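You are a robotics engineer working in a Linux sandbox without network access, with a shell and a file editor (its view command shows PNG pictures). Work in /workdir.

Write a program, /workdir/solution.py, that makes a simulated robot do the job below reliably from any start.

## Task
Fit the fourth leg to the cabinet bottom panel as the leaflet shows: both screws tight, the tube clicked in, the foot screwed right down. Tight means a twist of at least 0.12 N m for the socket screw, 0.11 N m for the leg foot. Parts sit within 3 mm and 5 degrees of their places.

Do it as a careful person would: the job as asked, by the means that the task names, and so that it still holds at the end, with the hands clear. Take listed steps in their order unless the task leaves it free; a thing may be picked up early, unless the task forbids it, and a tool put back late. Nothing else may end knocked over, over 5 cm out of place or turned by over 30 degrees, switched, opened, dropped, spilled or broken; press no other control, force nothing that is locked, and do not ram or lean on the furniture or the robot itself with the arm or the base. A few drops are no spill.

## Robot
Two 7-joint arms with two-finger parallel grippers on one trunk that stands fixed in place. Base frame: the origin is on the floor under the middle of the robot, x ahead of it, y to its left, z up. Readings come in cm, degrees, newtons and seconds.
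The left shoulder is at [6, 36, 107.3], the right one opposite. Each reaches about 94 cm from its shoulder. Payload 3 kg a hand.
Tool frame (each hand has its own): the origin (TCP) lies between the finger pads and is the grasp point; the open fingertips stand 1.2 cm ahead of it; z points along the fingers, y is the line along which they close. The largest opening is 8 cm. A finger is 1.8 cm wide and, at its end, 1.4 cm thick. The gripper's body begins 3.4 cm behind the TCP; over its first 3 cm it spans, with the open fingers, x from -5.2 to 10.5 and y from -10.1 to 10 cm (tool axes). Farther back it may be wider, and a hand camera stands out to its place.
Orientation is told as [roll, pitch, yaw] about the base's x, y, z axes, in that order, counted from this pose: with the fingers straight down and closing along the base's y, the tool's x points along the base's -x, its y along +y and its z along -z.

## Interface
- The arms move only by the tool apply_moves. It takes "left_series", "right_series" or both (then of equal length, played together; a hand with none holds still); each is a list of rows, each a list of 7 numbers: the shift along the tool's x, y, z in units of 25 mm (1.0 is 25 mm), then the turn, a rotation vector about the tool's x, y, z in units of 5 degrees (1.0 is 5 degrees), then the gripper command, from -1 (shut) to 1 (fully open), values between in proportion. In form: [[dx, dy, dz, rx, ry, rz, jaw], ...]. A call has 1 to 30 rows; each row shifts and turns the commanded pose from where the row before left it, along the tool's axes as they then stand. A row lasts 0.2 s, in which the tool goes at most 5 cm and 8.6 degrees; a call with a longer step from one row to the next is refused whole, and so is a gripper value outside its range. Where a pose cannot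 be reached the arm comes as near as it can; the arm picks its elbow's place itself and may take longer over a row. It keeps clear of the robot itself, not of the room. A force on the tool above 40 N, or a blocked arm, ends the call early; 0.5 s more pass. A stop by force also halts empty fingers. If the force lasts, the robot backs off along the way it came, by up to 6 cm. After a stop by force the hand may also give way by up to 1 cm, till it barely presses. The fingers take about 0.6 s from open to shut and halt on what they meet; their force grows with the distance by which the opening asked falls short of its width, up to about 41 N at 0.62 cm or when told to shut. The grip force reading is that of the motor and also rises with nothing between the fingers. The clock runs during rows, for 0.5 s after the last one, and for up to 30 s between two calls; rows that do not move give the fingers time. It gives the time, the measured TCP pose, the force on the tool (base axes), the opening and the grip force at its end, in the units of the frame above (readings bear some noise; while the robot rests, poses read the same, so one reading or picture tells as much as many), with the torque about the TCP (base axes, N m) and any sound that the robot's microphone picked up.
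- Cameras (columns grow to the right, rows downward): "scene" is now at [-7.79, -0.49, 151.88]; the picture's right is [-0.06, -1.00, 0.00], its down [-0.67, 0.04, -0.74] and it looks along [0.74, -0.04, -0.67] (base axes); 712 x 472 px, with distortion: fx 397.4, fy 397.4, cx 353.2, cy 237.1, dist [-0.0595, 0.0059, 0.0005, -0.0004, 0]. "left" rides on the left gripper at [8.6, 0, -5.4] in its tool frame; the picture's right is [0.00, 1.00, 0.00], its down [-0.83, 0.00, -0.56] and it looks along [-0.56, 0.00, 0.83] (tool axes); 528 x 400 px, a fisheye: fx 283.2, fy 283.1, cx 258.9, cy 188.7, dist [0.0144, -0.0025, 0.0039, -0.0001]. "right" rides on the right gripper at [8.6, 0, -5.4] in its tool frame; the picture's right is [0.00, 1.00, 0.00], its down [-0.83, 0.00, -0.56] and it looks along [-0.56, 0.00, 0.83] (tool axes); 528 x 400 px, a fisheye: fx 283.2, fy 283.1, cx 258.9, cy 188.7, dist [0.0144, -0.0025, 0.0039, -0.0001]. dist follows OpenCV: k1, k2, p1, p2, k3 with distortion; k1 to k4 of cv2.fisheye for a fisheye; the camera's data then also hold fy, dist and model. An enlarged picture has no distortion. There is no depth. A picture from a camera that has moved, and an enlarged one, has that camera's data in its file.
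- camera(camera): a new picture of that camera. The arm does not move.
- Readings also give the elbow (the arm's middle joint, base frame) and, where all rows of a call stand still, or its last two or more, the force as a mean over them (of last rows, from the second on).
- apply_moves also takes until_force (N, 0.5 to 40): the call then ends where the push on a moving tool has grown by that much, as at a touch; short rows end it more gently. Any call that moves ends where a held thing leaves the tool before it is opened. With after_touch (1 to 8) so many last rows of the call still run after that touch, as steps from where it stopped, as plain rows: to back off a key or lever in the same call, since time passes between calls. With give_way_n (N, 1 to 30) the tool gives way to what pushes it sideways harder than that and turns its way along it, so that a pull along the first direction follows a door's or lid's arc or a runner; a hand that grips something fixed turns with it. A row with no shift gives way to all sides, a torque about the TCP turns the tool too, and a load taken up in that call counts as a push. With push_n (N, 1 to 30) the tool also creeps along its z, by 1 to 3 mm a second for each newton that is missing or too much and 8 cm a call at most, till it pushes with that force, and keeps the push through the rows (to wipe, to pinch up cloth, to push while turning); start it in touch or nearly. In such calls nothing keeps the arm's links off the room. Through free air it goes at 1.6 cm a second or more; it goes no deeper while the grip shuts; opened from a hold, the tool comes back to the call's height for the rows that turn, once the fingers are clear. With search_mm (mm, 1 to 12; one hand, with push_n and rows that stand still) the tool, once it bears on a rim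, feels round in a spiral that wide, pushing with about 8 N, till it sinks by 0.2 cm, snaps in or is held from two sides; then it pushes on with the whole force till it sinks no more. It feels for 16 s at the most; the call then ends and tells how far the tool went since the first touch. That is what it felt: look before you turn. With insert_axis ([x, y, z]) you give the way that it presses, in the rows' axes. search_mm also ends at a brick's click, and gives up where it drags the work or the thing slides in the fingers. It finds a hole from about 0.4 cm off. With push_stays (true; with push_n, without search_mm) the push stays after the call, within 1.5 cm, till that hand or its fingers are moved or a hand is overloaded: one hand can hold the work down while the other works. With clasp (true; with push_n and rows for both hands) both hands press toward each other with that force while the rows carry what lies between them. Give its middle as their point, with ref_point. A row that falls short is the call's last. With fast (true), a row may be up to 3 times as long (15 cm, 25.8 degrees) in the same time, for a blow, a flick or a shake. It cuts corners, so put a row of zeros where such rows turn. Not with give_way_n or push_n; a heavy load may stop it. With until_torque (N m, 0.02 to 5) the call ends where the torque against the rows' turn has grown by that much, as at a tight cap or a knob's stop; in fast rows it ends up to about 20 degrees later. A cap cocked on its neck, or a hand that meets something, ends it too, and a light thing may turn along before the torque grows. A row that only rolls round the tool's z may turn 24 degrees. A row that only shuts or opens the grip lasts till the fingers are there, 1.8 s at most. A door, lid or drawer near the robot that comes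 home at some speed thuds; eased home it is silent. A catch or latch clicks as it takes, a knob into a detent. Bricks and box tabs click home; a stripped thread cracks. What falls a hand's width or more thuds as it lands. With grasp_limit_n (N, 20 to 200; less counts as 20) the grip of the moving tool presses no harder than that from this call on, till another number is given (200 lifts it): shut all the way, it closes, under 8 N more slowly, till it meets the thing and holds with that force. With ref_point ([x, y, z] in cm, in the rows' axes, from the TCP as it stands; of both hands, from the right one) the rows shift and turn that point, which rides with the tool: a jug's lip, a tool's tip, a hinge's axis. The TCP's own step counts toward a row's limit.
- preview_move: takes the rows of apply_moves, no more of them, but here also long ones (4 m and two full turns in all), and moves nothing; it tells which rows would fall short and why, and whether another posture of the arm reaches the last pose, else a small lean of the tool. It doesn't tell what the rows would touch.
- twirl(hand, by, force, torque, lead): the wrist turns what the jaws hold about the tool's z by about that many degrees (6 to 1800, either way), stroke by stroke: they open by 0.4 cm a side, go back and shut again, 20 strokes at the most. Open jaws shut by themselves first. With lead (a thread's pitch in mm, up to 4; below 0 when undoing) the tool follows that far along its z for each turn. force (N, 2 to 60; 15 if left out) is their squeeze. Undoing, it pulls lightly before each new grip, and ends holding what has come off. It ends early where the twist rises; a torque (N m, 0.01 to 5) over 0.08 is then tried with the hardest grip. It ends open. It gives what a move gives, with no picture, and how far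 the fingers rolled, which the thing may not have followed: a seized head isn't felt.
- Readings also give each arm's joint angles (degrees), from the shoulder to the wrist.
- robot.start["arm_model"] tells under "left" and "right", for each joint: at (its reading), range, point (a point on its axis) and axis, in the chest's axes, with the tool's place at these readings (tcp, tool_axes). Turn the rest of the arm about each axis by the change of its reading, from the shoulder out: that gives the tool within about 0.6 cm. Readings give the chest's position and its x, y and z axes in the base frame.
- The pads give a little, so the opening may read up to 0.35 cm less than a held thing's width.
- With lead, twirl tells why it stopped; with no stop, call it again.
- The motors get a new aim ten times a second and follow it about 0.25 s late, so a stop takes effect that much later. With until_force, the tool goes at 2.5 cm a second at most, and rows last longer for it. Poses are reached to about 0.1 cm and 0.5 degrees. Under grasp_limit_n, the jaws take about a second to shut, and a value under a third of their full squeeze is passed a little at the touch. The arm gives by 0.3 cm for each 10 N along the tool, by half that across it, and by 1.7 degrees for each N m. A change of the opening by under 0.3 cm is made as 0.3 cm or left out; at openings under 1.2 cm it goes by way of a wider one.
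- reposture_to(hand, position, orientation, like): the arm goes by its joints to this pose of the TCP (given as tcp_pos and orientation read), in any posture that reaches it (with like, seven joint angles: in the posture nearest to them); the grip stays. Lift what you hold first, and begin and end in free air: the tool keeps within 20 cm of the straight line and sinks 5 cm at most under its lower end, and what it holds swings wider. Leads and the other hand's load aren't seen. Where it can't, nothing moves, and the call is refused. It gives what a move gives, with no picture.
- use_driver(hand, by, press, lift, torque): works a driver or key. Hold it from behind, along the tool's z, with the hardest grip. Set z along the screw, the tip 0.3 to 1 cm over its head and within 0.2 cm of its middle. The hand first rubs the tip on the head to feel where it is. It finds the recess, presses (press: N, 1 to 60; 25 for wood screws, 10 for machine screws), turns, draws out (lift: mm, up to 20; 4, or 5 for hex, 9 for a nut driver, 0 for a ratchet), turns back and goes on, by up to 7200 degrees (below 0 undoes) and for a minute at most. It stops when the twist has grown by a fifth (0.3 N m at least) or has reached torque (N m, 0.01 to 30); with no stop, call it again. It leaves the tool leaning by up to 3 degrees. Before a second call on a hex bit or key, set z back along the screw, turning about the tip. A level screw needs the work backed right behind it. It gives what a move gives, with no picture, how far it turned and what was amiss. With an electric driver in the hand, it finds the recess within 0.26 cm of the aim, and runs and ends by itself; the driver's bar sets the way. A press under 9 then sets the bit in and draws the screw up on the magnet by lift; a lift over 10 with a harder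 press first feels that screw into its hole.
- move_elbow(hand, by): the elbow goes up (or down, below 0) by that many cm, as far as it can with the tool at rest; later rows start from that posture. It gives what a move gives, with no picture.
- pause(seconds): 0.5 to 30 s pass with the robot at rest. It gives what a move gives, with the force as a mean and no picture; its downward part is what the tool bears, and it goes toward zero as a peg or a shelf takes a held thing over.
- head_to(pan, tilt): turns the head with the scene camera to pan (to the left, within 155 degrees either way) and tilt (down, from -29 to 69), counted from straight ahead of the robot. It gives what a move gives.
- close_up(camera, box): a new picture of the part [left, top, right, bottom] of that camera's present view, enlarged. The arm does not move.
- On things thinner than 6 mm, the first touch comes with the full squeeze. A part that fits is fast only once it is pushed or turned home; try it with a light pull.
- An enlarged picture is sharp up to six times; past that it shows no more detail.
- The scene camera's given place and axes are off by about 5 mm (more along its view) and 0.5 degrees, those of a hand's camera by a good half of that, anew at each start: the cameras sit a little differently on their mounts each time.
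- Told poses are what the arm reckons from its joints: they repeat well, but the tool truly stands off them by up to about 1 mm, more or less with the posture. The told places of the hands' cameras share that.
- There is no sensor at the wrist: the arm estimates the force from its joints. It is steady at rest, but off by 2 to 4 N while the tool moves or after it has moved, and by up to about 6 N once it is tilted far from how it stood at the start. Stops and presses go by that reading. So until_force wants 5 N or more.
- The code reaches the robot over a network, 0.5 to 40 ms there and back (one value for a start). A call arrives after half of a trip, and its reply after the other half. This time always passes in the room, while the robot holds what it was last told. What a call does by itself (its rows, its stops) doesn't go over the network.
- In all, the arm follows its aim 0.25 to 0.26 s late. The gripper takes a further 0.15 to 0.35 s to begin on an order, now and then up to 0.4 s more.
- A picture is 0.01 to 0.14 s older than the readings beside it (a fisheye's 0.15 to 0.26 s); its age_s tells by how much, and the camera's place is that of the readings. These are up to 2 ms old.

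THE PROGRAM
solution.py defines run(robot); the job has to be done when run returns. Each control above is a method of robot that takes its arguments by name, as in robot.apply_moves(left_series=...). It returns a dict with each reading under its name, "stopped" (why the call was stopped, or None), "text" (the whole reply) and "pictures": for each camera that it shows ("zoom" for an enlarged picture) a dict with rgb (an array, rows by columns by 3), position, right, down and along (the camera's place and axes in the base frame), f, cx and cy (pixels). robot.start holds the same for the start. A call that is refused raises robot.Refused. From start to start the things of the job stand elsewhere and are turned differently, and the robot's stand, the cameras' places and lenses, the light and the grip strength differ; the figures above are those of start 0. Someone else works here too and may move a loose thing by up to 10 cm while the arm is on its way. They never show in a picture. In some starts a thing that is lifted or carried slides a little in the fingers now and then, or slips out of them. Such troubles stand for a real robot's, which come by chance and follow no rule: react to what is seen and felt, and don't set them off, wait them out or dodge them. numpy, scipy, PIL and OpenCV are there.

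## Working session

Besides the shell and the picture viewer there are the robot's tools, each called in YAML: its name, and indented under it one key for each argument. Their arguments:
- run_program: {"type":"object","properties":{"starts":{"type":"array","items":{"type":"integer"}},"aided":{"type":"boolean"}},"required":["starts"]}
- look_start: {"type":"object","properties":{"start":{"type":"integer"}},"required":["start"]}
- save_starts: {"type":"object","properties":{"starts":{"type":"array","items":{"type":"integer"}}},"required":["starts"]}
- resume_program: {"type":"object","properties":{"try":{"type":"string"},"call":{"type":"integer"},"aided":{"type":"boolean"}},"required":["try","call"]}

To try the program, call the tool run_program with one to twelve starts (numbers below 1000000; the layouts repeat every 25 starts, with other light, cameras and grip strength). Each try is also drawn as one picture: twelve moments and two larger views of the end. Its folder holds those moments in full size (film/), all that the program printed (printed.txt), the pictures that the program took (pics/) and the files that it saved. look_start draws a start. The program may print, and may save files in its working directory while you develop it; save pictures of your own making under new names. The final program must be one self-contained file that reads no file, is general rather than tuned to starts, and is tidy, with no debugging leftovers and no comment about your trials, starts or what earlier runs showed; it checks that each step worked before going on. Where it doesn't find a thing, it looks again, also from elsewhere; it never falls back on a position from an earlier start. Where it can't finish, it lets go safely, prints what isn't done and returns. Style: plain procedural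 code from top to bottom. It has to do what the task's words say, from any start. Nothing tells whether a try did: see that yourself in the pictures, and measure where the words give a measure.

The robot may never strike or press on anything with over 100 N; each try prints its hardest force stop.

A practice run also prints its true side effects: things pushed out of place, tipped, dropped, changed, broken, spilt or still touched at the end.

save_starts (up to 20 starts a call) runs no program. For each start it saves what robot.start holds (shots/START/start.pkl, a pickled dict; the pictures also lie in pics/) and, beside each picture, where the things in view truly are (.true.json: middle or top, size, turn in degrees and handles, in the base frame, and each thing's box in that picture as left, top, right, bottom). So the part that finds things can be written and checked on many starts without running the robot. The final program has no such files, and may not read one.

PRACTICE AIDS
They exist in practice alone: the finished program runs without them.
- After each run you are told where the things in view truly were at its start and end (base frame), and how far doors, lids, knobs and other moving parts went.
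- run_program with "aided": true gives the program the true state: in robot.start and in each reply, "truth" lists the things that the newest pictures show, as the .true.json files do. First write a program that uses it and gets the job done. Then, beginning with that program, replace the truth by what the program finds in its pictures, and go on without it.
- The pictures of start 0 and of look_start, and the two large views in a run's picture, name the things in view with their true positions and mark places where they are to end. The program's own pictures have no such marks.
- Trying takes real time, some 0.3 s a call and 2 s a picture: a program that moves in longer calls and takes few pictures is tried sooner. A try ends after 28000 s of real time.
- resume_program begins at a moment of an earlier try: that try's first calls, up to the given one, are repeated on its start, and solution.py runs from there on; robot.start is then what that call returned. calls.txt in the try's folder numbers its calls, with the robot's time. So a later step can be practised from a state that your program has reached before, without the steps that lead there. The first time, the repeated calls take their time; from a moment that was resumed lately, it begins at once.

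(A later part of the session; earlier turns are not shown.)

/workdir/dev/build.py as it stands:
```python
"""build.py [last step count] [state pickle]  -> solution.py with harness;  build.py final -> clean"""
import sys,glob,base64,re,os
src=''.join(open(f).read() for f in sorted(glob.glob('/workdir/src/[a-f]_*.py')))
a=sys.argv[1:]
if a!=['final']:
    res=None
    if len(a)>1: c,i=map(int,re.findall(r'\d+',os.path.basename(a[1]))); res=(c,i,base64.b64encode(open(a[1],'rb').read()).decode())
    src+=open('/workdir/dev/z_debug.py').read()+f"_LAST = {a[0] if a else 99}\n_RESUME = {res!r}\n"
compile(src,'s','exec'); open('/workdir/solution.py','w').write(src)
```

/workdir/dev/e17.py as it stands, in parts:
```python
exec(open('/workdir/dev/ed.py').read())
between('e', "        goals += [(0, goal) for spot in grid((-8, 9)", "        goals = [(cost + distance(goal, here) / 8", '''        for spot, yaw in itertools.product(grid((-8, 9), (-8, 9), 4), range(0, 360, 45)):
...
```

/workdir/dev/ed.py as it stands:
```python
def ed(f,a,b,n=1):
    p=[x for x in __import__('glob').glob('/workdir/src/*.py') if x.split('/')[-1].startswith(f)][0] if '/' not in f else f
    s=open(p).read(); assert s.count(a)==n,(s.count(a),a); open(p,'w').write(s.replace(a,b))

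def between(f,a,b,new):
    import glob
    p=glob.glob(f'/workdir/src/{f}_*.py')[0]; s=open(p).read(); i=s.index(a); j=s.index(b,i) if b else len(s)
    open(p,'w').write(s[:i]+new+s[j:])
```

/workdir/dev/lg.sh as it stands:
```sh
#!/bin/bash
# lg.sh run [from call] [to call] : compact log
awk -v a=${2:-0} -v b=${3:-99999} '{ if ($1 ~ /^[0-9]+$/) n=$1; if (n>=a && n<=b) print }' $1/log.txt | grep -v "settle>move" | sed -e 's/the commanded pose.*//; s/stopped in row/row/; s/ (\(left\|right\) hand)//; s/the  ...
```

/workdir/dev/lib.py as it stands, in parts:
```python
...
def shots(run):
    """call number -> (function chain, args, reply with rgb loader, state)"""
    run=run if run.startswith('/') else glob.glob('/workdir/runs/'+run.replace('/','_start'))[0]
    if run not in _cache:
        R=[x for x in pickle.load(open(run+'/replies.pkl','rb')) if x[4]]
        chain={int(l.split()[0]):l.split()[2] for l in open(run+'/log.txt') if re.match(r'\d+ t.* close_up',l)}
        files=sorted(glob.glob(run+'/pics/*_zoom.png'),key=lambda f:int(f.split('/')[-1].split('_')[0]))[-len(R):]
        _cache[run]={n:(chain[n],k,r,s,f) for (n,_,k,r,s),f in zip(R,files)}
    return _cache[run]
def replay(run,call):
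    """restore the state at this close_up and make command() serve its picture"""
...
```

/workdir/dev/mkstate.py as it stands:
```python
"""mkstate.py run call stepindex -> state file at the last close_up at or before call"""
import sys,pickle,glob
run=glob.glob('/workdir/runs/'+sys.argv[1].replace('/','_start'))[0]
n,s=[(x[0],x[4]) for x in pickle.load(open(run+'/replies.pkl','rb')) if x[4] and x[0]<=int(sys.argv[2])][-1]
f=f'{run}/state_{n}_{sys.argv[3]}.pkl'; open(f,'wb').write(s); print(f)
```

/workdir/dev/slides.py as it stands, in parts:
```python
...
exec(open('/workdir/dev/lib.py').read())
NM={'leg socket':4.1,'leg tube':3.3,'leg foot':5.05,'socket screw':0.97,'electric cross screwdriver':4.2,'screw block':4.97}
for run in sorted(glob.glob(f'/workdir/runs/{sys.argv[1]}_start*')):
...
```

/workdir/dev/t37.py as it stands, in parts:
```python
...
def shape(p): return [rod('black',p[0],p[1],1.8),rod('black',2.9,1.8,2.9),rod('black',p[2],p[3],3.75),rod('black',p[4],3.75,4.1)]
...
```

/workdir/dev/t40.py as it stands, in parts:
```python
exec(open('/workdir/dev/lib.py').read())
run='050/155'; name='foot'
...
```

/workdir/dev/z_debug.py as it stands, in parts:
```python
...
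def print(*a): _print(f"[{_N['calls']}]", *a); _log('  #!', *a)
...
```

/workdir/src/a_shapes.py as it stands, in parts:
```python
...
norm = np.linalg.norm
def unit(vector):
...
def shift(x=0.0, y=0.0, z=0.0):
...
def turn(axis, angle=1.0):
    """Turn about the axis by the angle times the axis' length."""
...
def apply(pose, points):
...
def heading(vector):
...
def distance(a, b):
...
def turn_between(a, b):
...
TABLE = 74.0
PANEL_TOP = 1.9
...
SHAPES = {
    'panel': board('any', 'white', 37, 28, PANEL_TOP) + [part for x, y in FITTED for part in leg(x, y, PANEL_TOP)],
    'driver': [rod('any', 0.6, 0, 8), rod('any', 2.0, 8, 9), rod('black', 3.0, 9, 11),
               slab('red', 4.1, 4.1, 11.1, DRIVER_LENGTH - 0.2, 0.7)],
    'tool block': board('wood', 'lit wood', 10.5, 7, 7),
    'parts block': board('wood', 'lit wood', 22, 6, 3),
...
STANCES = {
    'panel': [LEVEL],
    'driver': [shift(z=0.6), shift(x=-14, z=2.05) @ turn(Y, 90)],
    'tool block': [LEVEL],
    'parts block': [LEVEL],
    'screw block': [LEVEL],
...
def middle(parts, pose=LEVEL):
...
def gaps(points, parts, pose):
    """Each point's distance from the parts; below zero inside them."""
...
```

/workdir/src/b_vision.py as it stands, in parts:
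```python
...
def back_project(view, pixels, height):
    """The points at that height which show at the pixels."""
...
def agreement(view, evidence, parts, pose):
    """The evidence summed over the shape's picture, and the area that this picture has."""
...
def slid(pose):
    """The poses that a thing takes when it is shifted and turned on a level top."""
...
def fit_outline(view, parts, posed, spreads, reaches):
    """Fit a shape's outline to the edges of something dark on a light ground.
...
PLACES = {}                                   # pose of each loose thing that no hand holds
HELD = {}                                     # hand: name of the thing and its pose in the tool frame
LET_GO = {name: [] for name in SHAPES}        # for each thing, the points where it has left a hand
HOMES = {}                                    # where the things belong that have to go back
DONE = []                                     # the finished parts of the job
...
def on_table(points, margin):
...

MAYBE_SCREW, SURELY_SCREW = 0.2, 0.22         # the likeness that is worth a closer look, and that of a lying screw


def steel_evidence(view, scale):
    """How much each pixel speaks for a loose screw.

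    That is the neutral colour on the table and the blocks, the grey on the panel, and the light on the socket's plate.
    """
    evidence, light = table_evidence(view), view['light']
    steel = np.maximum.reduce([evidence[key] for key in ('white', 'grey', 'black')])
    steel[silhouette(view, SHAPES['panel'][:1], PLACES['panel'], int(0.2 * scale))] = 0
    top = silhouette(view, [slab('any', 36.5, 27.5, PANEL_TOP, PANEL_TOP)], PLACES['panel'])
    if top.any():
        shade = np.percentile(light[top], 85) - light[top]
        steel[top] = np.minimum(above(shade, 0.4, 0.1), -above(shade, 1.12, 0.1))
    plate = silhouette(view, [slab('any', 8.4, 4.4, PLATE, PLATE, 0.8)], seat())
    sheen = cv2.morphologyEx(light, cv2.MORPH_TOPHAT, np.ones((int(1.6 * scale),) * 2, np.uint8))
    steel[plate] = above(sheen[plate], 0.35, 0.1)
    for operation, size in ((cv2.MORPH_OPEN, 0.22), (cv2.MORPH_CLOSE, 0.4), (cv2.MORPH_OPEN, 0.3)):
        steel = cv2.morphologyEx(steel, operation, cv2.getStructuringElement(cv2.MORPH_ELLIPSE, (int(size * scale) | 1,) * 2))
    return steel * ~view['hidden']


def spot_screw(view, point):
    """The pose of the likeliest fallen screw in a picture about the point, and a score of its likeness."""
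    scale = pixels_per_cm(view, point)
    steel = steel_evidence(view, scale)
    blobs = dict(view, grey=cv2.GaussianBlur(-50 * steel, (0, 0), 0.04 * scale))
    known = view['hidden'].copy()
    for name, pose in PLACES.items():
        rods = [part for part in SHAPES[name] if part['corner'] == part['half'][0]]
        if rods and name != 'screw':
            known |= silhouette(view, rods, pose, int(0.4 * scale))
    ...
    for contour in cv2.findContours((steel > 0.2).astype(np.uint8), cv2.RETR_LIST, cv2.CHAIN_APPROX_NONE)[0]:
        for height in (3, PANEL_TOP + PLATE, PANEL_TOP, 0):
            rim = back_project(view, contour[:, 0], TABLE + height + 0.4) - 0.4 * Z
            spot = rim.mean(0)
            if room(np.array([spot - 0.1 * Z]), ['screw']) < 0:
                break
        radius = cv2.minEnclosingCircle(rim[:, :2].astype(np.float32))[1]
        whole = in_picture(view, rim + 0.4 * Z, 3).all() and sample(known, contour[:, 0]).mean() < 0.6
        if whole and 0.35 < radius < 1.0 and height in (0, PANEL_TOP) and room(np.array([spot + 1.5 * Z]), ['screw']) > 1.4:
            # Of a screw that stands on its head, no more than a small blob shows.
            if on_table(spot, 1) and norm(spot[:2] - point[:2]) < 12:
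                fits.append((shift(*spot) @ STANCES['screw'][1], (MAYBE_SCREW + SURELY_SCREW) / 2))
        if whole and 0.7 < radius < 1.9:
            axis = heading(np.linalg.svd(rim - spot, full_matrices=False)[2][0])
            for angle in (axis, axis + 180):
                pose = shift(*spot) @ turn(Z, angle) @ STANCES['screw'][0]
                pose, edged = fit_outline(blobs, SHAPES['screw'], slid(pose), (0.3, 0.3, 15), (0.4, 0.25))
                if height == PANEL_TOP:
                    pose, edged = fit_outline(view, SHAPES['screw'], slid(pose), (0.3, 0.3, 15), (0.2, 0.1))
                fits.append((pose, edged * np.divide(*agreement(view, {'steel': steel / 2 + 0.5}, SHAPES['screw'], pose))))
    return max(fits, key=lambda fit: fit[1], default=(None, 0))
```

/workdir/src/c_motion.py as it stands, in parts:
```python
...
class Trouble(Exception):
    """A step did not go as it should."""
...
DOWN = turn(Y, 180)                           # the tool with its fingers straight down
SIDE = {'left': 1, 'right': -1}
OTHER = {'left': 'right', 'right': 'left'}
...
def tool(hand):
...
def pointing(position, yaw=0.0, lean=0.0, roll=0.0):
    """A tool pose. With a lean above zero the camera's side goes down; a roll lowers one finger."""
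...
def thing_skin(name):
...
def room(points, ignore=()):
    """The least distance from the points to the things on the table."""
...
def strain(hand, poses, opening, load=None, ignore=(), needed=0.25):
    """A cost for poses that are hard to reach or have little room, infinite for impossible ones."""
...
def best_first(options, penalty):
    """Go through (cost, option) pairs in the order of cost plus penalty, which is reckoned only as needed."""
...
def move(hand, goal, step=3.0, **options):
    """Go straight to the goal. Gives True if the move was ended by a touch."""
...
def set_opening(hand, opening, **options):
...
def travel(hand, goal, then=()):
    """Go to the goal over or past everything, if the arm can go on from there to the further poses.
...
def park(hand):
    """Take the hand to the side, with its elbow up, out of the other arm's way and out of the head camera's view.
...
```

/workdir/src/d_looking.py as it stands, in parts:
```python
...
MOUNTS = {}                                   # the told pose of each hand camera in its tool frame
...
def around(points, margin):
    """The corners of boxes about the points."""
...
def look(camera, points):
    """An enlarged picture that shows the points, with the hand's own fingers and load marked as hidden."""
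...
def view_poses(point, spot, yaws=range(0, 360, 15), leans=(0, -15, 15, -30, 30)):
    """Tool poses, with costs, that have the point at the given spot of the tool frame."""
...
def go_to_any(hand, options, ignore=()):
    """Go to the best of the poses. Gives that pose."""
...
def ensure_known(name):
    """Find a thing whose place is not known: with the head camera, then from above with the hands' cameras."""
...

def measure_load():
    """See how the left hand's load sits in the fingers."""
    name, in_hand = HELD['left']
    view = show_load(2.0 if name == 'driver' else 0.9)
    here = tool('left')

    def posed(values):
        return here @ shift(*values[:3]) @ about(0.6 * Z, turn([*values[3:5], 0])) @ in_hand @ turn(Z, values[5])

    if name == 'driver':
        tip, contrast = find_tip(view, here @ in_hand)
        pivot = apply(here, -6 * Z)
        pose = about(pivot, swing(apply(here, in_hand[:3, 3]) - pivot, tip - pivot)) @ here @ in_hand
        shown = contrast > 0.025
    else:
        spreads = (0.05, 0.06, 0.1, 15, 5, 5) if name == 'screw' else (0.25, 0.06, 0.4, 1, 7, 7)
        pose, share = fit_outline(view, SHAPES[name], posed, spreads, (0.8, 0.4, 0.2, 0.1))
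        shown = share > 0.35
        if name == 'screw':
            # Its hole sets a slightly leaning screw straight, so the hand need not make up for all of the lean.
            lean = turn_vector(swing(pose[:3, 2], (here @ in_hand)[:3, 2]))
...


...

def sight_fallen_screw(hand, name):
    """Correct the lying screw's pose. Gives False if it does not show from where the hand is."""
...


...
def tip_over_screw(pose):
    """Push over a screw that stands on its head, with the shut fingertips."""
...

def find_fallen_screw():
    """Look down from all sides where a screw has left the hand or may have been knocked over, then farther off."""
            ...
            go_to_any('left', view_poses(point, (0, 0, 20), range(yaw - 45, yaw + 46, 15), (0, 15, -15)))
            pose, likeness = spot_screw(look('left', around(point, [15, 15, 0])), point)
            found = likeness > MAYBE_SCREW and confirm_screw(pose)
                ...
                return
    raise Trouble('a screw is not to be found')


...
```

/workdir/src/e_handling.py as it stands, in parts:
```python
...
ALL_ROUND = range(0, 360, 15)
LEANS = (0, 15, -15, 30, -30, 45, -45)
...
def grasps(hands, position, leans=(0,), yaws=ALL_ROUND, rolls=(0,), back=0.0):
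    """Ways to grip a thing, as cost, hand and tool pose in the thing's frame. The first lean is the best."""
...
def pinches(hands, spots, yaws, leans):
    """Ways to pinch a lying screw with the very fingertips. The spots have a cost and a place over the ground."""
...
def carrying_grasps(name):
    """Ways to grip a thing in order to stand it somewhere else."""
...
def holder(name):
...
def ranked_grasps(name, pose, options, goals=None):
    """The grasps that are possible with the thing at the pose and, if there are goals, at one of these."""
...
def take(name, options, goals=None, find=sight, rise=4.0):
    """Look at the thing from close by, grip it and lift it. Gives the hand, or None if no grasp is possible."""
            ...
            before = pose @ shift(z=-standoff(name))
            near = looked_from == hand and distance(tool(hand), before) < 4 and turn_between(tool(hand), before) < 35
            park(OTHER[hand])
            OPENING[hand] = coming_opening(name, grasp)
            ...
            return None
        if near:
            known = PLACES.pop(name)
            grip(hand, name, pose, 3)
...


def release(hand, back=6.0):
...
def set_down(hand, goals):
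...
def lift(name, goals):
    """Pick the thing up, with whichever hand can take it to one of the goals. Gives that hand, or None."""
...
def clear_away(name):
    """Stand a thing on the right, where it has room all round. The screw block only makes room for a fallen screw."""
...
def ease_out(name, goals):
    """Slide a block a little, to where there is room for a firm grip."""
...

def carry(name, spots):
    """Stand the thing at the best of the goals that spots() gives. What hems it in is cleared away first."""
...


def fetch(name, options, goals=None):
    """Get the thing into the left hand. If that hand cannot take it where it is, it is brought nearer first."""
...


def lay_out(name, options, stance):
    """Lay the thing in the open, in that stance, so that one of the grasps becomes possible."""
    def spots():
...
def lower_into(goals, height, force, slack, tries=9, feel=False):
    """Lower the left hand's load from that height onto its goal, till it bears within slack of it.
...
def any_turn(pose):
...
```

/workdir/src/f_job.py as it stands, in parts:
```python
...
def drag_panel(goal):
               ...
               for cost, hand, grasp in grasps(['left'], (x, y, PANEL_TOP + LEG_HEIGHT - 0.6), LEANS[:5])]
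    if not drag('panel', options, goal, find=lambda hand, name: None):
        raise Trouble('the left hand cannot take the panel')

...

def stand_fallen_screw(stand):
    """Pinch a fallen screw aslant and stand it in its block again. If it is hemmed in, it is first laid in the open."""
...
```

View /workdir/my/a.png

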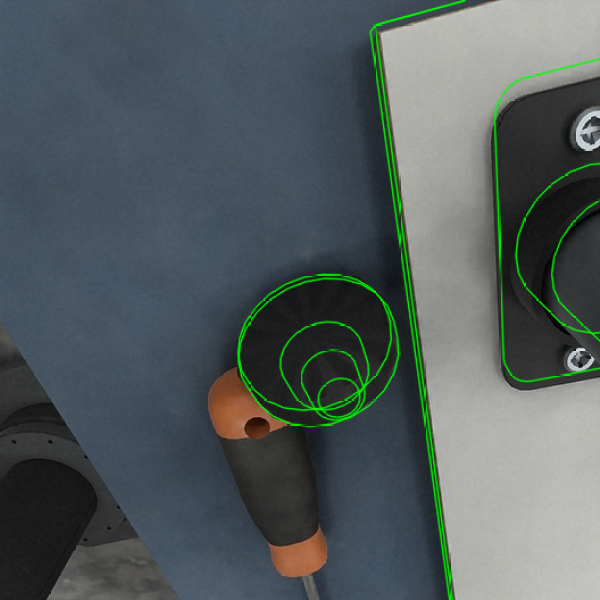

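```bash
cd /workdir; W=175 dev/lg.sh runs/049_start156 196 370 | grep -v "outline share\|# seen\|look close_up\|go_to_any>travel" | head -90
```

```text
 # spot 0.23 [65.69 -0.72 74.24] 6 screw err [ -6.58 -20.21 -2.48] tilt 80.0/0 yaw -82.8 [([73.3, 19.6, 76.9], 0), ([80.3, 26.4, 76.9], 180)]
 # spot 0 [([73.3, 19.6, 76.9], 0), ([80.3, 26.4, 76.9], 180)]
 # spot 0.21 [80.38 26.43 78. ] 0 screw err [0.08 0.03 0.05] tilt 180.0/180 yaw 7.0 [([73.3, 19.6, 76.9], 0), ([80.3, 26.4, 76.9], 180)]
 # spot 0.30 [81.88 26.81 76.14] -167 screw err [ 0.57 0.17 -0.58] tilt 80.0/180 yaw 20.3 [([73.3, 19.6, 76.9], 0), ([80.3, 26.4, 76.9], 180)]
210 t226 stand_fallen_screw>take>travel L [73.11 24.81 84.7 ] [ -1 43 -168] F[-1 0 0] w3.1 j[ 14 -107 20 -64]
 # spot 0.21 [80.25 26.4 78. ] 0 screw err [-0.05 0. 0.05] tilt 180.0/180 yaw 7.0 [([73.3, 19.6, 76.9], 0), ([80.3, 26.4, 76.9], 180)]
214 t228 stand_fallen_screw>take>travel L [73.32 24.78 84.62] [ 0 43 -167] F[-1 0 1] w3.1 j[ 14 -107 20 -64]
217 t231 take>grip>move L [79.53 26.26 77.74] [ 0 43 -166] F[ 0 -1 1] w3.1 j[ 12 -107 19 -67]
218 t234 take>grip>move L [79.87 26.34 77.42] [ 0 43 -167] F[-1 -1 2] w3.1 j[ 12 -106 18 -69]
219 t235 take>grip>set_opening L [79.85 26.32 77.43] [ 0 43 -167] F[-1 0 0] w0.96 j[ 12 -105 18 -69]
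220 t236 take>lift_off>move L [79.83 26.35 81.37] [ 0 43 -167] F[-1 -1 1] w0.96 j[ 12 -100 18 -74]
 #! Trouble: the screw does not show in the fingers as it should
225 t241 recover>move L [80.27 27.37 85.31] [ 0 0 -150] F[1 0 2] w0.96 j[ 37 -36 61 -127]
227 t246 set_down>go_over>travel L [81.85 27.56 79.98] [ 0 43 -138] F[0 0 0] w0.96 j[ 9 -78 39 -68]
228 t248 carry>set_down>move L [81.83 27.42 77.41] [ 0 43 -138] F[-1 0 -2] w0.96 j[ 8 -79 38 -67] |stopped: row 8: TOUCH; 
229 t249 set_down>release>set_opening L [81.76 27.42 77.41] [ 0 43 -137] F[ 0 -1 -1] w1.86 j[ 8 -79 39 -66]
230 t251 set_down>release>move L [78.75 24.72 81.7 ] [ 0 43 -137] F[ 0 0 -1] w1.86 j[ 10 -78 41 -65]
 # spot 0.18 [71.88 36.5 76.64] 82 screw err [-10.19 9.72 -0.08] tilt 80.0/180 yaw 54.5 [([73.3, 19.6, 76.9], 0), ([82.2, 27.8, 76.9], 180)]
 # spot 0.18 [71.85 36.95 76.64] 84 screw err [-10.24 10.17 -0.08] tilt 80.0/180 yaw 56.3 [([73.3, 19.6, 76.9], 0), ([82.2, 27.8, 76.9], 180)]
 # spot 0.13 [71.96 36.94 76.64] 90 screw err [-10.24 10.18 -0.08] tilt 80.0/180 yaw 61.7 [([73.3, 19.6, 76.9], 0), ([82.2, 27.8, 76.9], 180)]
 # spot 0.17 [68.22 -0.51 74.24] 9 screw err [ -4.05 -19.95 -2.48] tilt 80.0/0 yaw -80.1 [([73.3, 19.6, 76.9], 0), ([82.2, 27.8, 76.9], 180)]
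 # spot 0.21 [82.08 27.79 78. ] 0 screw err [-0.12 -0.01 0.05] tilt 180.0/180 yaw -28.0 [([73.3, 19.6, 76.9], 0), ([82.2, 27.8, 76.9], 180)]
 # spot 0.21 [82.14 27.8 78. ] 0 screw err [-0.06 -0. 0.05] tilt 180.0/180 yaw -28.0 [([73.3, 19.6, 76.9], 0), ([82.2, 27.8, 76.9], 180)]
255 t273 find_fallen_screw>tip_over_screw>set_opening L [83.58 30.36 85.96] [ 0 0 60] F[ 0 -1 3] w0.0 j[ 3 -3 62 65]
258 t277 find_fallen_screw>tip_over_screw>move L [81.83 26.9 78.58] [ 0 0 75] F[1 0 2] w0.0 j[ 0 0 54 82]
 # spot 0.21 [81.75 25.78 78. ] 0 screw err [0.05 0.08 0.05] tilt 180.0/180 yaw -21.0 [([73.3, 19.6, 76.9], 0), ([81.7, 25.7, 76.9], 180)]
 # spot 0.21 [81.61 25.7 78. ] 0 screw err [-0.09 -0. 0.05] tilt 180.0/180 yaw -21.0 [([73.3, 19.6, 76.9], 0), ([81.7, 25.7, 76.9], 180)]
 # spot 0.21 [81.7 25.76 78. ] 0 screw err [0. 0.06 0.05] tilt 180.0/180 yaw -21.0 [([73.3, 19.6, 76.9], 0), ([81.7, 25.7, 76.9], 180)]
271 t289 find_fallen_screw>tip_over_screw>set_opening L [83.09 28.23 85.93] [ 0 0 60] F[2 0 1] w0.0 j[ 2 -2 62 66]
274 t293 find_fallen_screw>tip_over_screw>move L [81.15 24.8 78.61] [ 0 0 60] F[1 0 3] w0.0 j[ 2 -2 53 69]
 # spot 0.21 [80.79 23.8 78. ] 0 screw err [ 0.09 -0. 0.05] tilt 180.0/180 yaw -6.0 [([73.3, 19.6, 76.9], 0), ([80.7, 23.8, 76.9], 180)]
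 # spot 0.21 [80.62 23.76 78. ] 0 screw err [-0.08 -0.04 0.05] tilt 180.0/180 yaw -6.0 [([73.3, 19.6, 76.9], 0), ([80.7, 23.8, 76.9], 180)]
 # spot 0.21 [80.66 23.82 78. ] 0 screw err [-0.04 0.02 0.05] tilt 180.0/180 yaw -6.0 [([73.3, 19.6, 76.9], 0), ([80.7, 23.8, 76.9], 180)]
287 t304 find_fallen_screw>tip_over_screw>set_opening L [82.06 26.39 85.95] [ 0 0 60] F[0 0 2] w0.0 j[ 3 -3 60 68]
290 t309 find_fallen_screw>tip_over_screw>move L [80.41 22.86 78.55] [ 0 0 75] F[1 0 2] w0.0 j[ 0 0 52 85]
 # spot 0.21 [80.02 21.87 78. ] 0 screw err [-0.08 0.07 0.05] tilt 180.0/180 yaw -19.0 [([73.3, 19.6, 76.9], 0), ([80.1, 21.8, 76.9], 180)]
 # spot 0.18 [ 65.14 -12.89 74.24] -89 screw err [ -8.13 -33.53 -2.48] tilt 80.0/0 yaw 2.3 [([73.3, 19.6, 76.9], 0), ([80.1, 21.8, 76.9], 180)]
 # spot 0.21 [79.85 21.91 78. ] 0 screw err [-0.25 0.11 0.05] tilt 180.0/180 yaw -19.0 [([73.3, 19.6, 76.9], 0), ([80.1, 21.8, 76.9], 180)]
 # spot 0.33 [81.47 22.51 76.14] -154 screw err [ 0.45 0.25 -0.58] tilt 80.0/180 yaw 7.4 [([73.3, 19.6, 76.9], 0), ([80.1, 21.8, 76.9], 180)]
308 t327 lift>take>travel L [79.96 21.75 87.39] [ 0 0 26] F[ 1 -1 2] w4.99 j[ 7 -6 58 40]
 # spot 0.27 [81.41 22.43 76.14] -156 screw err [ 0.37 0.21 -0.58] tilt 80.0/180 yaw 4.8 [([73.3, 19.6, 76.9], 0), ([80.1, 21.8, 76.9], 180)]
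312 t331 lift>take>travel L [79.86 21.77 87.46] [ 0 0 24] F[1 0 2] w3.19 j[ 8 -6 58 38]
315 t335 take>grip>move L [79.72 21.62 77.78] [ 0 0 24] F[0 0 3] w3.19 j[ 8 -9 51 39]
316 t337 take>grip>move L [79.85 21.8 77.37] [ 0 0 24] F[0 0 2] w3.19 j[ 8 -9 51 39]
317 t338 take>grip>set_opening L [79.86 21.82 77.38] [ 0 0 24] F[0 0 2] w0.99 j[ 8 -9 51 39]
318 t340 take>lift_off>move L [79.85 21.82 81.38] [ 0 0 24] F[1 1 0] w0.99 j[ 8 -9 54 38]
320 t343 set_down>go_over>travel L [82.22 24.62 79.8 ] [ 0 0 -92] F[0 0 2] w0.99 j[ 25 -26 59 -73]
321 t345 carry>set_down>move L [82.33 24.72 77.35] [ 0 0 -92] F[0 1 2] w0.96 j[ 24 -27 58 -74] |stopped: row 8: TOUCH; 
322 t346 set_down>release>set_opening L [82.33 24.72 77.35] [ 0 0 -92] F[0 1 2] w1.86 j[ 24 -27 58 -74]
323 t348 set_down>release>move L [82.35 24.73 83.28] [ 0 0 -92] F[0 0 2] w1.86 j[ 25 -25 62 -74]
 # spot 0.21 [97.42 26.2 74.24] 91 screw err [15.1 2.64 -2.48] tilt 80.0/180 yaw 10.5 [([73.3, 19.6, 76.9], 0), ([82.3, 24.6, 76.9], 180)]
 # spot 0 [([73.3, 19.6, 76.9], 0), ([82.3, 24.6, 76.9], 180)]
 # spot 0.03 [90.53 19.76 76.14] -5 screw err [ 9.26 -4.93 -0.58] tilt 80.0/180 yaw -86.3 [([73.3, 19.6, 76.9], 0), ([82.3, 24.6, 76.9], 180)]
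 # spot 0.01 [93.67 19.39 76.14] -107 screw err [11.07 -6.2 -0.58] tilt 80.0/180 yaw -7.9 [([73.3, 19.6, 76.9], 0), ([82.3, 24.6, 76.9], 180)]
 # spot 0.20 [60.45 -2.32 77.24] 162 screw err [-13.84 -21.6 0.52] tilt 80.0/0 yaw 73.4 [([73.3, 19.6, 76.9], 0), ([82.3, 24.6, 76.9], 180)]
 # spot 0.21 [82.27 24.57 78. ] 0 screw err [-0.03 -0.03 0.05] tilt 180.0/180 yaw -81.0 [([73.3, 19.6, 76.9], 0), ([82.3, 24.6, 76.9], 180)]
 # spot 0.30 [83.24 25.89 76.14] -125 screw err [ 0.34 0.44 -0.58] tilt 80.0/180 yaw -26.4 [([73.3, 19.6, 76.9], 0), ([82.3, 24.6, 76.9], 180)]
353 t379 lift>take>travel L [82.24 24.44 87.3 ] [ 0 0 85] F[3 1 2] w3.07 j[-2 2 62 93]
 # spot 0.26 [82.53 26.13 76.14] -99 screw err [ 0.08 0.51 -0.58] tilt 80.0/180 yaw 0.4 [([73.3, 19.6, 76.9], 0), ([82.3, 24.6, 76.9], 180)]
357 t383 lift>take>travel L [82.24 24.46 87.32] [ 0 0 81] F[1 1 2] w3.07 j[-1 1 62 89]
359 t386 take>grip>move L [82.19 24.4 77.75] [ 0 0 82] F[1 0 4] w3.07 j[-2 2 55 89]
360 t387 take>grip>move L [82.25 24.41 77.3 ] [ 0 0 82] F[1 1 2] w3.07 j[-2 2 56 89]
361 t389 take>grip>set_opening L [82.31 24.4 77.35] [ 0 0 81] F[ 2 -1 3] w0.99 j[-2 2 56 89]
362 t390 take>lift_off>move L [82.28 24.37 81.33] [ 0 0 81] F[1 0 2] w0.99 j[-2 2 58 89]
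364 t396 set_down>go_over>travel L [82.31 24.7 79.94] [ 0 0 -92] F[0 0 2] w0.99 j[ 24 -25 59 -73]
365 t398 carry>set_down>move L [82.3 24.64 77.33] [ 0 0 -93] F[1 1 3] w0.99 j[ 23 -26 57 -74] |stopped: row 8: TOUCH; 
366 t399 set_down>release>set_opening L [82.3 24.64 77.33] [ 0 0 -93] F[1 1 2] w1.89 j[ 23 -26 57 -74]
367 t400 set_down>release>move L [82.21 24.68 83.27] [ 0 0 -93] F[0 2 1] w1.89 j[ 24 -24 61 -74]
 #! Trouble: the left hand cannot take the fallen screw
368 t402 recover>move L [82.23 24.66 88.35] [ 0 0 -93] F[0 1 1] w1.89 j[ 25 -23 65 -75]
370 t406 survey>park>travel L [ 39.94 54.84 103.95] [ 0 0 -93] F[0 0 2] w1.89 j[ 16 9 56 -129]
```

```bash
cd /workdir; python3 - <<'EOF'
exec(open('/workdir/dev/ed.py').read())
between('b', "        if whole and 0.35 < radius < 1.0 and height in", "    return max(fits, key=lambda fit: fit[1], default=(None, 0))", """        axis = heading(np.linalg.svd(rim - spot, full_matrices=False)[2][0])
        stances = [turn(Z, angle) @ STANCES['screw'][0] for angle in (axis, axis + 180)] * (0.7 < radius < 1.9)
        if 0.4 < radius < 1.2 and height in (0, PANEL_TOP) and room(np.array([spot + 1.5 * Z]), ['screw']) > 1.4:
            stances.append(STANCES['screw'][1])
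        for stance in stances * bool(whole):
            pose, edged = fit_outline(blobs, SHAPES['screw'], slid(shift(*spot) @ stance), (0.3, 0.3, 15), (0.4, 0.25))
            if height == PANEL_TOP:
                pose, edged = fit_outline(view, SHAPES['screw'], slid(pose), (0.3, 0.3, 15), (0.2, 0.1))
            fits.append((pose, edged * np.divide(*agreement(view, {'steel': steel / 2 + 0.5}, SHAPES['screw'], pose))))
""")
ed('b', "* (0.7 < radius < 1.9)", "* bool(0.7 < radius < 1.9)")
EOF
cat > dev/t32.py <<'EOF'
exec(open('/workdir/dev/lib.py').read())
for run in sorted(glob.glob('/workdir/runs/0[34]*_start*')):
  if not os.path.exists(run+'/replies.pkl') or 'find_fallen_screw' not in open(run+'/log.txt').read(): continue
  sh=shots(run); k=0; out=[]
  for c in sh:
    if sh[c][0].endswith(('find_fallen_screw>look','sight_fallen_screw>look')) and k<(50 if '049' in run else 16):
        k+=1
        try: cam,pic,truth=replay(run,c)
        except Exception as e: continue
        v=look(cam,np.array([[70,0,74.]])); PLACES.pop('screw',None)
        pt=back_project(v,v['centre']*0+np.array(v['light'].shape[::-1])/2,TABLE)[0]
        pose,l=spot_screw(v,pt)
        ts=[(t['centre'],t['tilt']) for t in truth if t['name']=='socket screw' and t['tilt']>30]
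        near='c' if 'sight_f' in sh[c][0] else 'f'
        if l>0.2:
            m=middle(SHAPES['screw'],pose); d=min([norm(m[:2]-t[0][:2]) for t in ts],default=99)
            out.append(f"{near}{'H' if pose[2,2]<-.5 else 'L'}{100*l:.0f}{'' if d<0.7 else '!%.0f'%d}{'*' if d<1.5 and (ts[0][1]>150)!=(pose[2,2]<-.5) else ''}")
        else: out.append(near+'-')
  print(run[-12:],' '.join(out))
EOF
python3 dev/t32.py
```

```text
037_start131 f- f- f- f- f- f- f- c- fL54 f- f- f- f- f- f- fL22!25
037_start132 fL39 cL62 cL48 f- f- c- fL21!10 fL80 f- f- fL51 fL53 f- fL24!10 fL49 fL48
037_start134 fL37 fL50 fL65 c- f- fL25 fL49 fL53 fL45!17 c- fL41 fL53 f- cH48* cL49 cL35
038_start134 f- f- f- fL56 cL55 fL30 cL53 fL30 cL48 fL26 cL52
039_start134 f- f- f- fL49 cL47 cL24 fL31 cL54 c- fL22 cL54 cH35* fL25 cL50 cH35* c-
040_start131 f- f- fL50 cL48 cL47 cL46
040_start132 f- f- f- fH44* cL62 cL38
040_start134 f- fL52 cL64 cL52 cL49
040_start135 fL56 cL46 cL44 cL67
040_start137 f- f- fL35 cL36 fL47 cL34 fL46 cL37 fL41 cL38
044_start156 fL40 cH51* cL53 cL50 f- f- f- f- f- f- f- f- f- f- f- f-
044_start157 f- fL21!99 c- fL32 cL40 cL45 fL57 cH34* cH39* fL42 cL35 cL51
044_start159 fH37!1* cL39 cL49 fL55 cL52 cH40* fL32 cH46* cL44 fL41 cL55 cL52 fH31* cL33 cL41 f-
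044_start160 fL30 cL52 cL40 fL37 cL47 cL45
049_start156 fL24!17 c- f- f- fL23!30 c- f- cH57 c- f- f- f- f- f- cH32 cH34 f- cH29 cH49 f- cH31 cH53 f- f- cH58 cH31 f- c- f- f- f- f- cL31* cH34 f- f- fL20!15 f- fL25!16 c- fH22 cH30 cH48 f- cH28 cH49 f- c- c- f-
```

```bash
cd /workdir; python3 - <<'EOF'
exec(open('/workdir/dev/ed.py').read())
between('b', "MAYBE_SCREW, SURELY_SCREW =", "def steel_evidence", "")
ed('b', '''def spot_screw(view, point):
    """The pose of the likeliest fallen screw in a picture about the point, and a score of its likeness."""''',
'''def spot_screw(view, point, least=0.0):
    """The pose of the likeliest fallen screw in a picture about the point, and a score of its likeness.

    With a least score, a screw that stands on its head is looked for too. From afar it is a mere blob, which gets that score.
    """''')
between('b', "        if 0.4 < radius < 1.2 and height in", "        for stance in stances * bool", """        if least and whole and 0.35 < radius < 1.2 and height in (0, PANEL_TOP) and on_table(spot, 1):
            if room(np.array([spot + 1.5 * Z]), ['screw']) > 1.4 and norm(spot[:2] - point[:2]) < 12:
                stances.append(STANCES['screw'][1])
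                fits.append((shift(*spot) @ stances[-1], least))
""")
between('d', "def sight_fallen_screw", "def find_fallen_screw", '''def sight_fallen_screw(hand, name, least=0.0):
    """Correct the fallen screw's pose. Gives False if it does not show from where the hand is."""
    point = middle(SHAPES[name], PLACES[name])
    pose, likeness = spot_screw(look(hand, around(point, [3.5, 3.5, 0])), point, least)
    if likeness > 0.22:
        PLACES[name] = pose
    return likeness > 0.22


''')
between('d', "            pose, likeness = spot_screw(look('left', around(point, [15, 15, 0])), point)", "    raise Trouble('a screw is not to be found')",
"""            pose, likeness = spot_screw(look('left', around(point, [15, 15, 0])), point, 0.21)
            if likeness > 0.2:
                point = middle(SHAPES['screw'], pose)
                options = [(cost + depth / 3 - 6 * min(room(np.linspace(point, (aim @ MOUNTS['left'])[:3, 3], 15)[2:]), 1.2), aim)
                           for depth in (9, 14) for cost, aim in view_poses(point, (3, 0, depth))]
                go_to_any('left', options)
                PLACES['screw'] = pose
                if sight_fallen_screw('left', 'screw', 0.01):
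                    LET_GO['screw'].append(point)
                    return
""")
between('f', "def stand_fallen_screw", "    measure_load()\n    lower_into(any_turn(sight_stand", '''def tip_over_screw():
    """Take a screw that stands on its head by the shank, and let it go aslant."""
    tip = PLACES['screw'][:3, 3]
    options = [(cost, hand, DOWN @ grasp) for cost, hand, grasp in grasps(SIDE, (0, 0, -0.3), (15, 0, -15))]
    hand = take('screw', options, find=lambda hand, name: sight_fallen_screw(hand, name, 0.01), rise=2)
    if not hand:
        raise Trouble('no hand can take the screw that stands on its head')
    go_to_any(hand, [(0, pointing(tip + height * Z, yaw, -55)) for yaw in ALL_ROUND for height in (0, 1.5)])
    release(hand)


def stand_fallen_screw(stand):
    """Pinch a fallen screw aslant and stand it in its block again. If it is hemmed in, it is first laid in the open."""
    aslant = pinches(['left'], [(0, 0.58, 0)], [0], (-43, -38))
    ensure_known('screw block')
    for _ in range(4):
        if not holder('screw'):
            find_fallen_screw()
            if PLACES['screw'][2, 2] < -0.5:
                tip_over_screw()
                continue
            if take('screw', aslant, find=sight_fallen_screw):
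                break
        lay_out('screw', aslant, shift(z=0.5) @ STANCES['screw'][0])
    else:
        raise Trouble('the left hand cannot take the fallen screw')
''')
s=open('/workdir/dev/t32.py').read()
s=s.replace("pose,l=spot_screw(v,pt)","near='f' if 'sight_f' not in sh[c][0] else 'k' if 'find_fallen' in sh[c][0] else 'c'; pose,l=spot_screw(v,pt,{'f':0.21,'k':0.01,'c':0}[near])").replace("        near='c' if 'sight_f' in sh[c][0] else 'f'\n","")
open('/workdir/dev/t32.py','w').write(s)
EOF
python3 dev/t32.py
```

```text
037_start131 f- f- f- f- f- f- f- k- fL54 f- fH21* f- fH21* f- f- fL22!25
037_start132 fL39 kL62 cL48 f- f- k- fL21!10 fL80 f- f- fL51 fL53 f- fL24!10 fL49 fL48
037_start134 fL37 fL50 fL65 k- f- fL25 fL49 fL53 fL45!17 k- fL41 fL53 f- kH48* cL49 cL35
038_start134 f- f- f- fL56 kL55 fL30 kL53 fL30 kL48 fL26 kL52
039_start134 f- f- f- fL49 kL47 cL24 fL31 kL54 c- fL22 kL54 cL31 fL25 kL50 cL31 c-
040_start131 f- fH21* fL50 kL48 cL47 cL46
040_start132 fH21* fH21!31 f- fH44* kL62 cL38
040_start134 f- fL52 kL64 cL52 cL49
040_start135 fL56 kL46 cL44 cL67
040_start137 fH21* f- fL35 kL36 fL47 kL34 fL46 kL37 fL41 kL38
044_start156 fL40 kH51* cL53 cL50 f- f- fH21 fH21!24 fH21 fH21 fH21 f- fH21 fH21 fH21 f-
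044_start157 fH21* fL21!99 k- fL32 kL40 cL45 fL57 kH34* cL35 fL42 kL35 cL51
044_start159 fH37!1* kL39 cL49 fL55 kL52 cL32 fL32 kH46* cL44 fL41 kL55 cL52 fH31* kL33 cL41 fH21*
044_start160 fL30 kL52 cL40 fL37 kL47 cL45
049_start156 fL24!17 k- f- f- fL23!30 k- fH21 kH57 c- f- f- f- f- fH21 kH32 kH34 fH21 kH29 kH49 fH21 kH31 kH53 f- fH21 kH58 cL27* f- k- f- f- f- fH21 kL31* cL27* f- f- fL20!15 f- fL25!16 k- fH22 kH30 kH48 fH21 kH28 kH49 f- k- k- f-
```

```bash
cd /workdir; python3 - <<'EOF'
exec(open('/workdir/dev/ed.py').read())
ed('d', "if sight_fallen_screw('left', 'screw', 0.01):", "if sight_fallen_screw('left', 'screw', 0.01 if pose[2, 2] < -0.5 else 0):")
ed('f', "find=lambda hand, name: sight_fallen_screw(hand, name, 0.01), rise=2)", "find=None, rise=2)")
ed('f', "goal, find=lambda hand, name: None)", "goal, find=None)")
ed('e', """            near = looked_from == hand and distance(tool(hand), before) < 4 and turn_between(tool(hand), before) < 35
""", """            near = looked_from == hand and distance(tool(hand), before) < 4 and turn_between(tool(hand), before) < 35
""")
ed('e', "        if near:\n", "        if near or not find:\n")
EOF
S=$(python3 dev/mkstate.py 044/156 172 4); python3 dev/build.py 5 $S
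```

```text
(no output)
```

resume_program:
  try: "044_start156"
  call: 172
  aided: true

```text
start 156: the program ran to its end; ended at 345 s after 145 calls; force stops 0; side effects: none; picture: runs/051_start156/film.png
truly, at the start (base frame, cm): cabinet bottom panel middle [82.6, 27.8, 80.1], turned -93.0 degrees; leg socket middle [67.7, -5.8, 77.8], turned -86.0 degrees; socket screw middle [78.1, 0.7, 77.2], turned 78.0 degrees; socket screw middle [77.1, -4.2, 77.2], turned 78.0 degrees; leg tube middle [81.3, -19.5, 75.7], turned -110.0 degrees; leg foot middle [60.0, -18.1, 76.0], turned -94.0 degrees; leg parts block middle [68.1, -11.8, 75.5], turned -86.0 degrees; cross screwdriver middle [60.8, 42.8, 75.5], turned -101.0 degrees; screw block middle [77.6, -1.7, 75.5], turned -102.0 degrees; electric cross screwdriver middle [89.4, -9.0, 89.9], turned -90.0 degrees; way bar (green end pushed in: it drives in; red: o middle [88.9, -9.0, 84.8], slid to 0.5 (shut -0.5, open 0.5); electric cross screwdriver shaft middle [89.5, -9.0, 79.5], turned to 0.0 degrees (shut 0.0, open 360.0); tool block middle [89.5, -9.0, 77.5], turned -90.0 degrees
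truly, at the end (base frame, cm): cabinet bottom panel middle [82.6, 27.9, 80.1], turned -93.0 degrees; leg socket middle [73.1, 16.3, 76.7], turned -93.0 degrees; socket screw middle [73.2, 19.6, 76.9], turned 89.0 degrees; socket screw middle [72.9, 13.0, 76.9], turned 157.0 degrees; leg tube middle [81.3, -19.5, 75.7], turned -110.0 degrees; leg foot middle [60.0, -18.1, 76.0], turned -94.0 degrees; cross screwdriver middle [60.8, 42.8, 75.5], turned -101.0 degrees
truly, parts that move: way bar (green end pushed in: it drives in; red: o slides from -5 (shut) to 5 (open) mm: 5 at the start, 5 to 5 on the way, 5 at the end; electric cross screwdriver shaft turns from 0 (shut) to 360 (open) degrees: 0 at the start, 0 to 0 on the way, 0 at the end
[217] Trouble: the screw slipped out of the left hand
[246] Trouble: the screw slipped out of the left hand
[317] The leg is fitted.
```

```bash
cd /workdir; python3 - <<'EOF'
exec(open('/workdir/dev/ed.py').read())
between('e', "def carry(name, spots):", "def fetch(name", '''def grasp_cost(name, pose):
    return next(ranked_grasps(name, pose, carrying_grasps(name)), [np.inf])[0]


def push_out(name):
    """Push a hemmed-in thing with the shut fingers to where it can be gripped. Gives False if there is no such way."""
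    points = apply(PLACES[name], thing_skin(name))
    centre = np.r_[points.mean(0)[:2], points[:, 2].min() + 2.0]

    def way_cost(way):
        passed = np.vstack([points + share * way + 0.3 * Z for share in (0.3, 0.6, 1)])
        free = room(passed, [name]) > 0 and on_table(passed, 3).all()
        return grasp_cost(name, shift(*way) @ PLACES[name]) if free else np.inf

    def push_cost(push):
        hand, poses = push
        return strain(hand, poses[:2], 0) + strain(hand, poses[2:], 0, ignore=[name])

    ways = [(length / 2, length * turn(Z, bearing)[:3, 0]) for bearing in range(0, 360, 30) for length in (3, 6, 9)]
    for _, way in best_first(ways, way_cost):
        ahead, aside = (points - centre) @ unit(way), (points - centre) @ np.cross(Z, unit(way))
        behind = centre + unit(way) * (ahead[np.abs(aside) < 1.8].min() - 2)
        stops = [behind + 5 * Z, behind, behind + way / 2, behind + way + unit(way)]
        pushes = [(cost, (hand, [shift(*stop) @ pose for stop in stops]))
                  for cost, hand, pose in grasps(set(SIDE) - set(HELD), (0, 0, 0), LEANS)]
        for _, (hand, poses) in itertools.islice(best_first(pushes, push_cost), 3):
            park(OTHER[hand])
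            set_opening(hand, 0)
            if travel(hand, poses[0], then=poses[1:]):
                move(hand, poses[1], step=0.5, until_force=8) or move(hand, poses[-1], step=0.5, until_force=12)
                move(hand, shift(z=5) @ tool(hand))
                del PLACES[name]
                return True
    return False


def carry(name, spots):
    """Stand the thing at the best of the goals that spots() gives. What hems it in is cleared away first."""
    goals = spots()
    hand = lift(name, goals)
    if not hand and name.endswith('block') and ease_out(name, goals):
        hand = lift(name, goals)
    others = ['screw block'] * (name == 'screw') + ['foot', 'tube'] + ['parts block'] * ('socket' in DONE)
    for other in others:
        if not hand and other != name and other in PLACES and (other == 'screw block' or other not in HOMES):
            hemmed = gaps(apply(PLACES[name], thing_skin(name)), SHAPES[other], PLACES[other]).min() < 4
            crowding = other == 'parts block' and name != 'screw' and grasp_cost(name, PLACES[name]) < np.inf
            if (hemmed or crowding) and clear_away(other):
                goals = spots()
                hand = lift(name, goals)
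    if not hand and name in ('socket', 'driver', 'tube', 'foot') and push_out(name):
        raise Trouble(f'the {name} had to be pushed into the open')
    if not hand:
        raise Trouble(f'no hand can move the {name}')
    set_down(hand, goals)


''')
ed('e', """                move(hand, poses[1], step=0.5, until_force=8) or move(hand, poses[-1], step=0.5, until_force=12)
""", """                if not move(hand, poses[1], step=0.5, until_force=8):
                    move(hand, poses[-1], step=0.5, until_force=12)
""")
ed('e', "grasps(set(SIDE) - set(HELD), (0, 0, 0), LEANS)]", "grasps(SIDE, (0, 0, 0), LEANS) if hand not in HELD]")
EOF
S=$(python3 dev/mkstate.py 050/155 577 9); python3 dev/build.py 11 $S; echo $S
```

```text
/workdir/runs/050_start155/state_577_9.pkl
```

resume_program:
  try: "050_start155"
  call: 577
  aided: true

```text
start 155: the program ran to its end; ended at 1024 s after 108 calls; force stops 1, the hardest at 59 N; side effects: none; picture: runs/052_start155/film.png
truly, at the start (base frame, cm): cabinet bottom panel middle [83.3, 30.8, 80.1], turned -93.0 degrees; leg socket middle [68.1, -5.9, 77.8], turned -98.0 degrees; socket screw middle [76.9, -4.9, 77.2], turned 116.0 degrees; socket screw middle [79.0, -9.4, 77.2], turned 116.0 degrees; leg tube middle [80.1, -23.0, 75.7], turned 156.0 degrees; leg foot middle [67.6, -26.8, 76.0], turned 48.0 degrees; cross screwdriver middle [62.7, 31.5, 75.5], turned -95.0 degrees; leg parts block middle [67.3, -11.9, 75.5], turned -98.0 degrees; electric cross screwdriver middle [89.4, -14.0, 89.9], turned -90.0 degrees; screw block middle [78.0, -7.2, 75.5], turned -64.0 degrees; way bar (green end pushed in: it drives in; red: o middle [88.9, -14.0, 84.8], slid to 0.5 (shut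 -0.5, open 0.5)
truly, at the end (base frame, cm): cabinet bottom panel middle [83.3, 31.2, 80.1], turned -93.0 degrees; leg socket middle [73.6, 19.7, 76.7], turned -93.0 degrees; socket screw middle [73.4, 16.4, 75.7], turned 170.0 degrees; leg tube middle [73.6, 19.8, 80.1], turned -35.0 degrees; leg foot middle [73.6, 19.8, 84.2], turned 161.0 degrees; cross screwdriver middle [62.7, 31.5, 75.5], turned -95.0 degrees
truly, parts that move: way bar (green end pushed in: it drives in; red: o slides from -5 (shut) to 5 (open) mm: 5 at the start, 5 to 5 on the way, 5 at the end; electric cross screwdriver shaft turns from 0 (shut) to 360 (open) degrees: -5013.5 at the start, -5013.5 to -5013.5 on the way, -5013.5 at the end
[583] Trouble: the foot is not where it was
[640] Trouble: the foot does not go in
[685] The leg is fitted.
```

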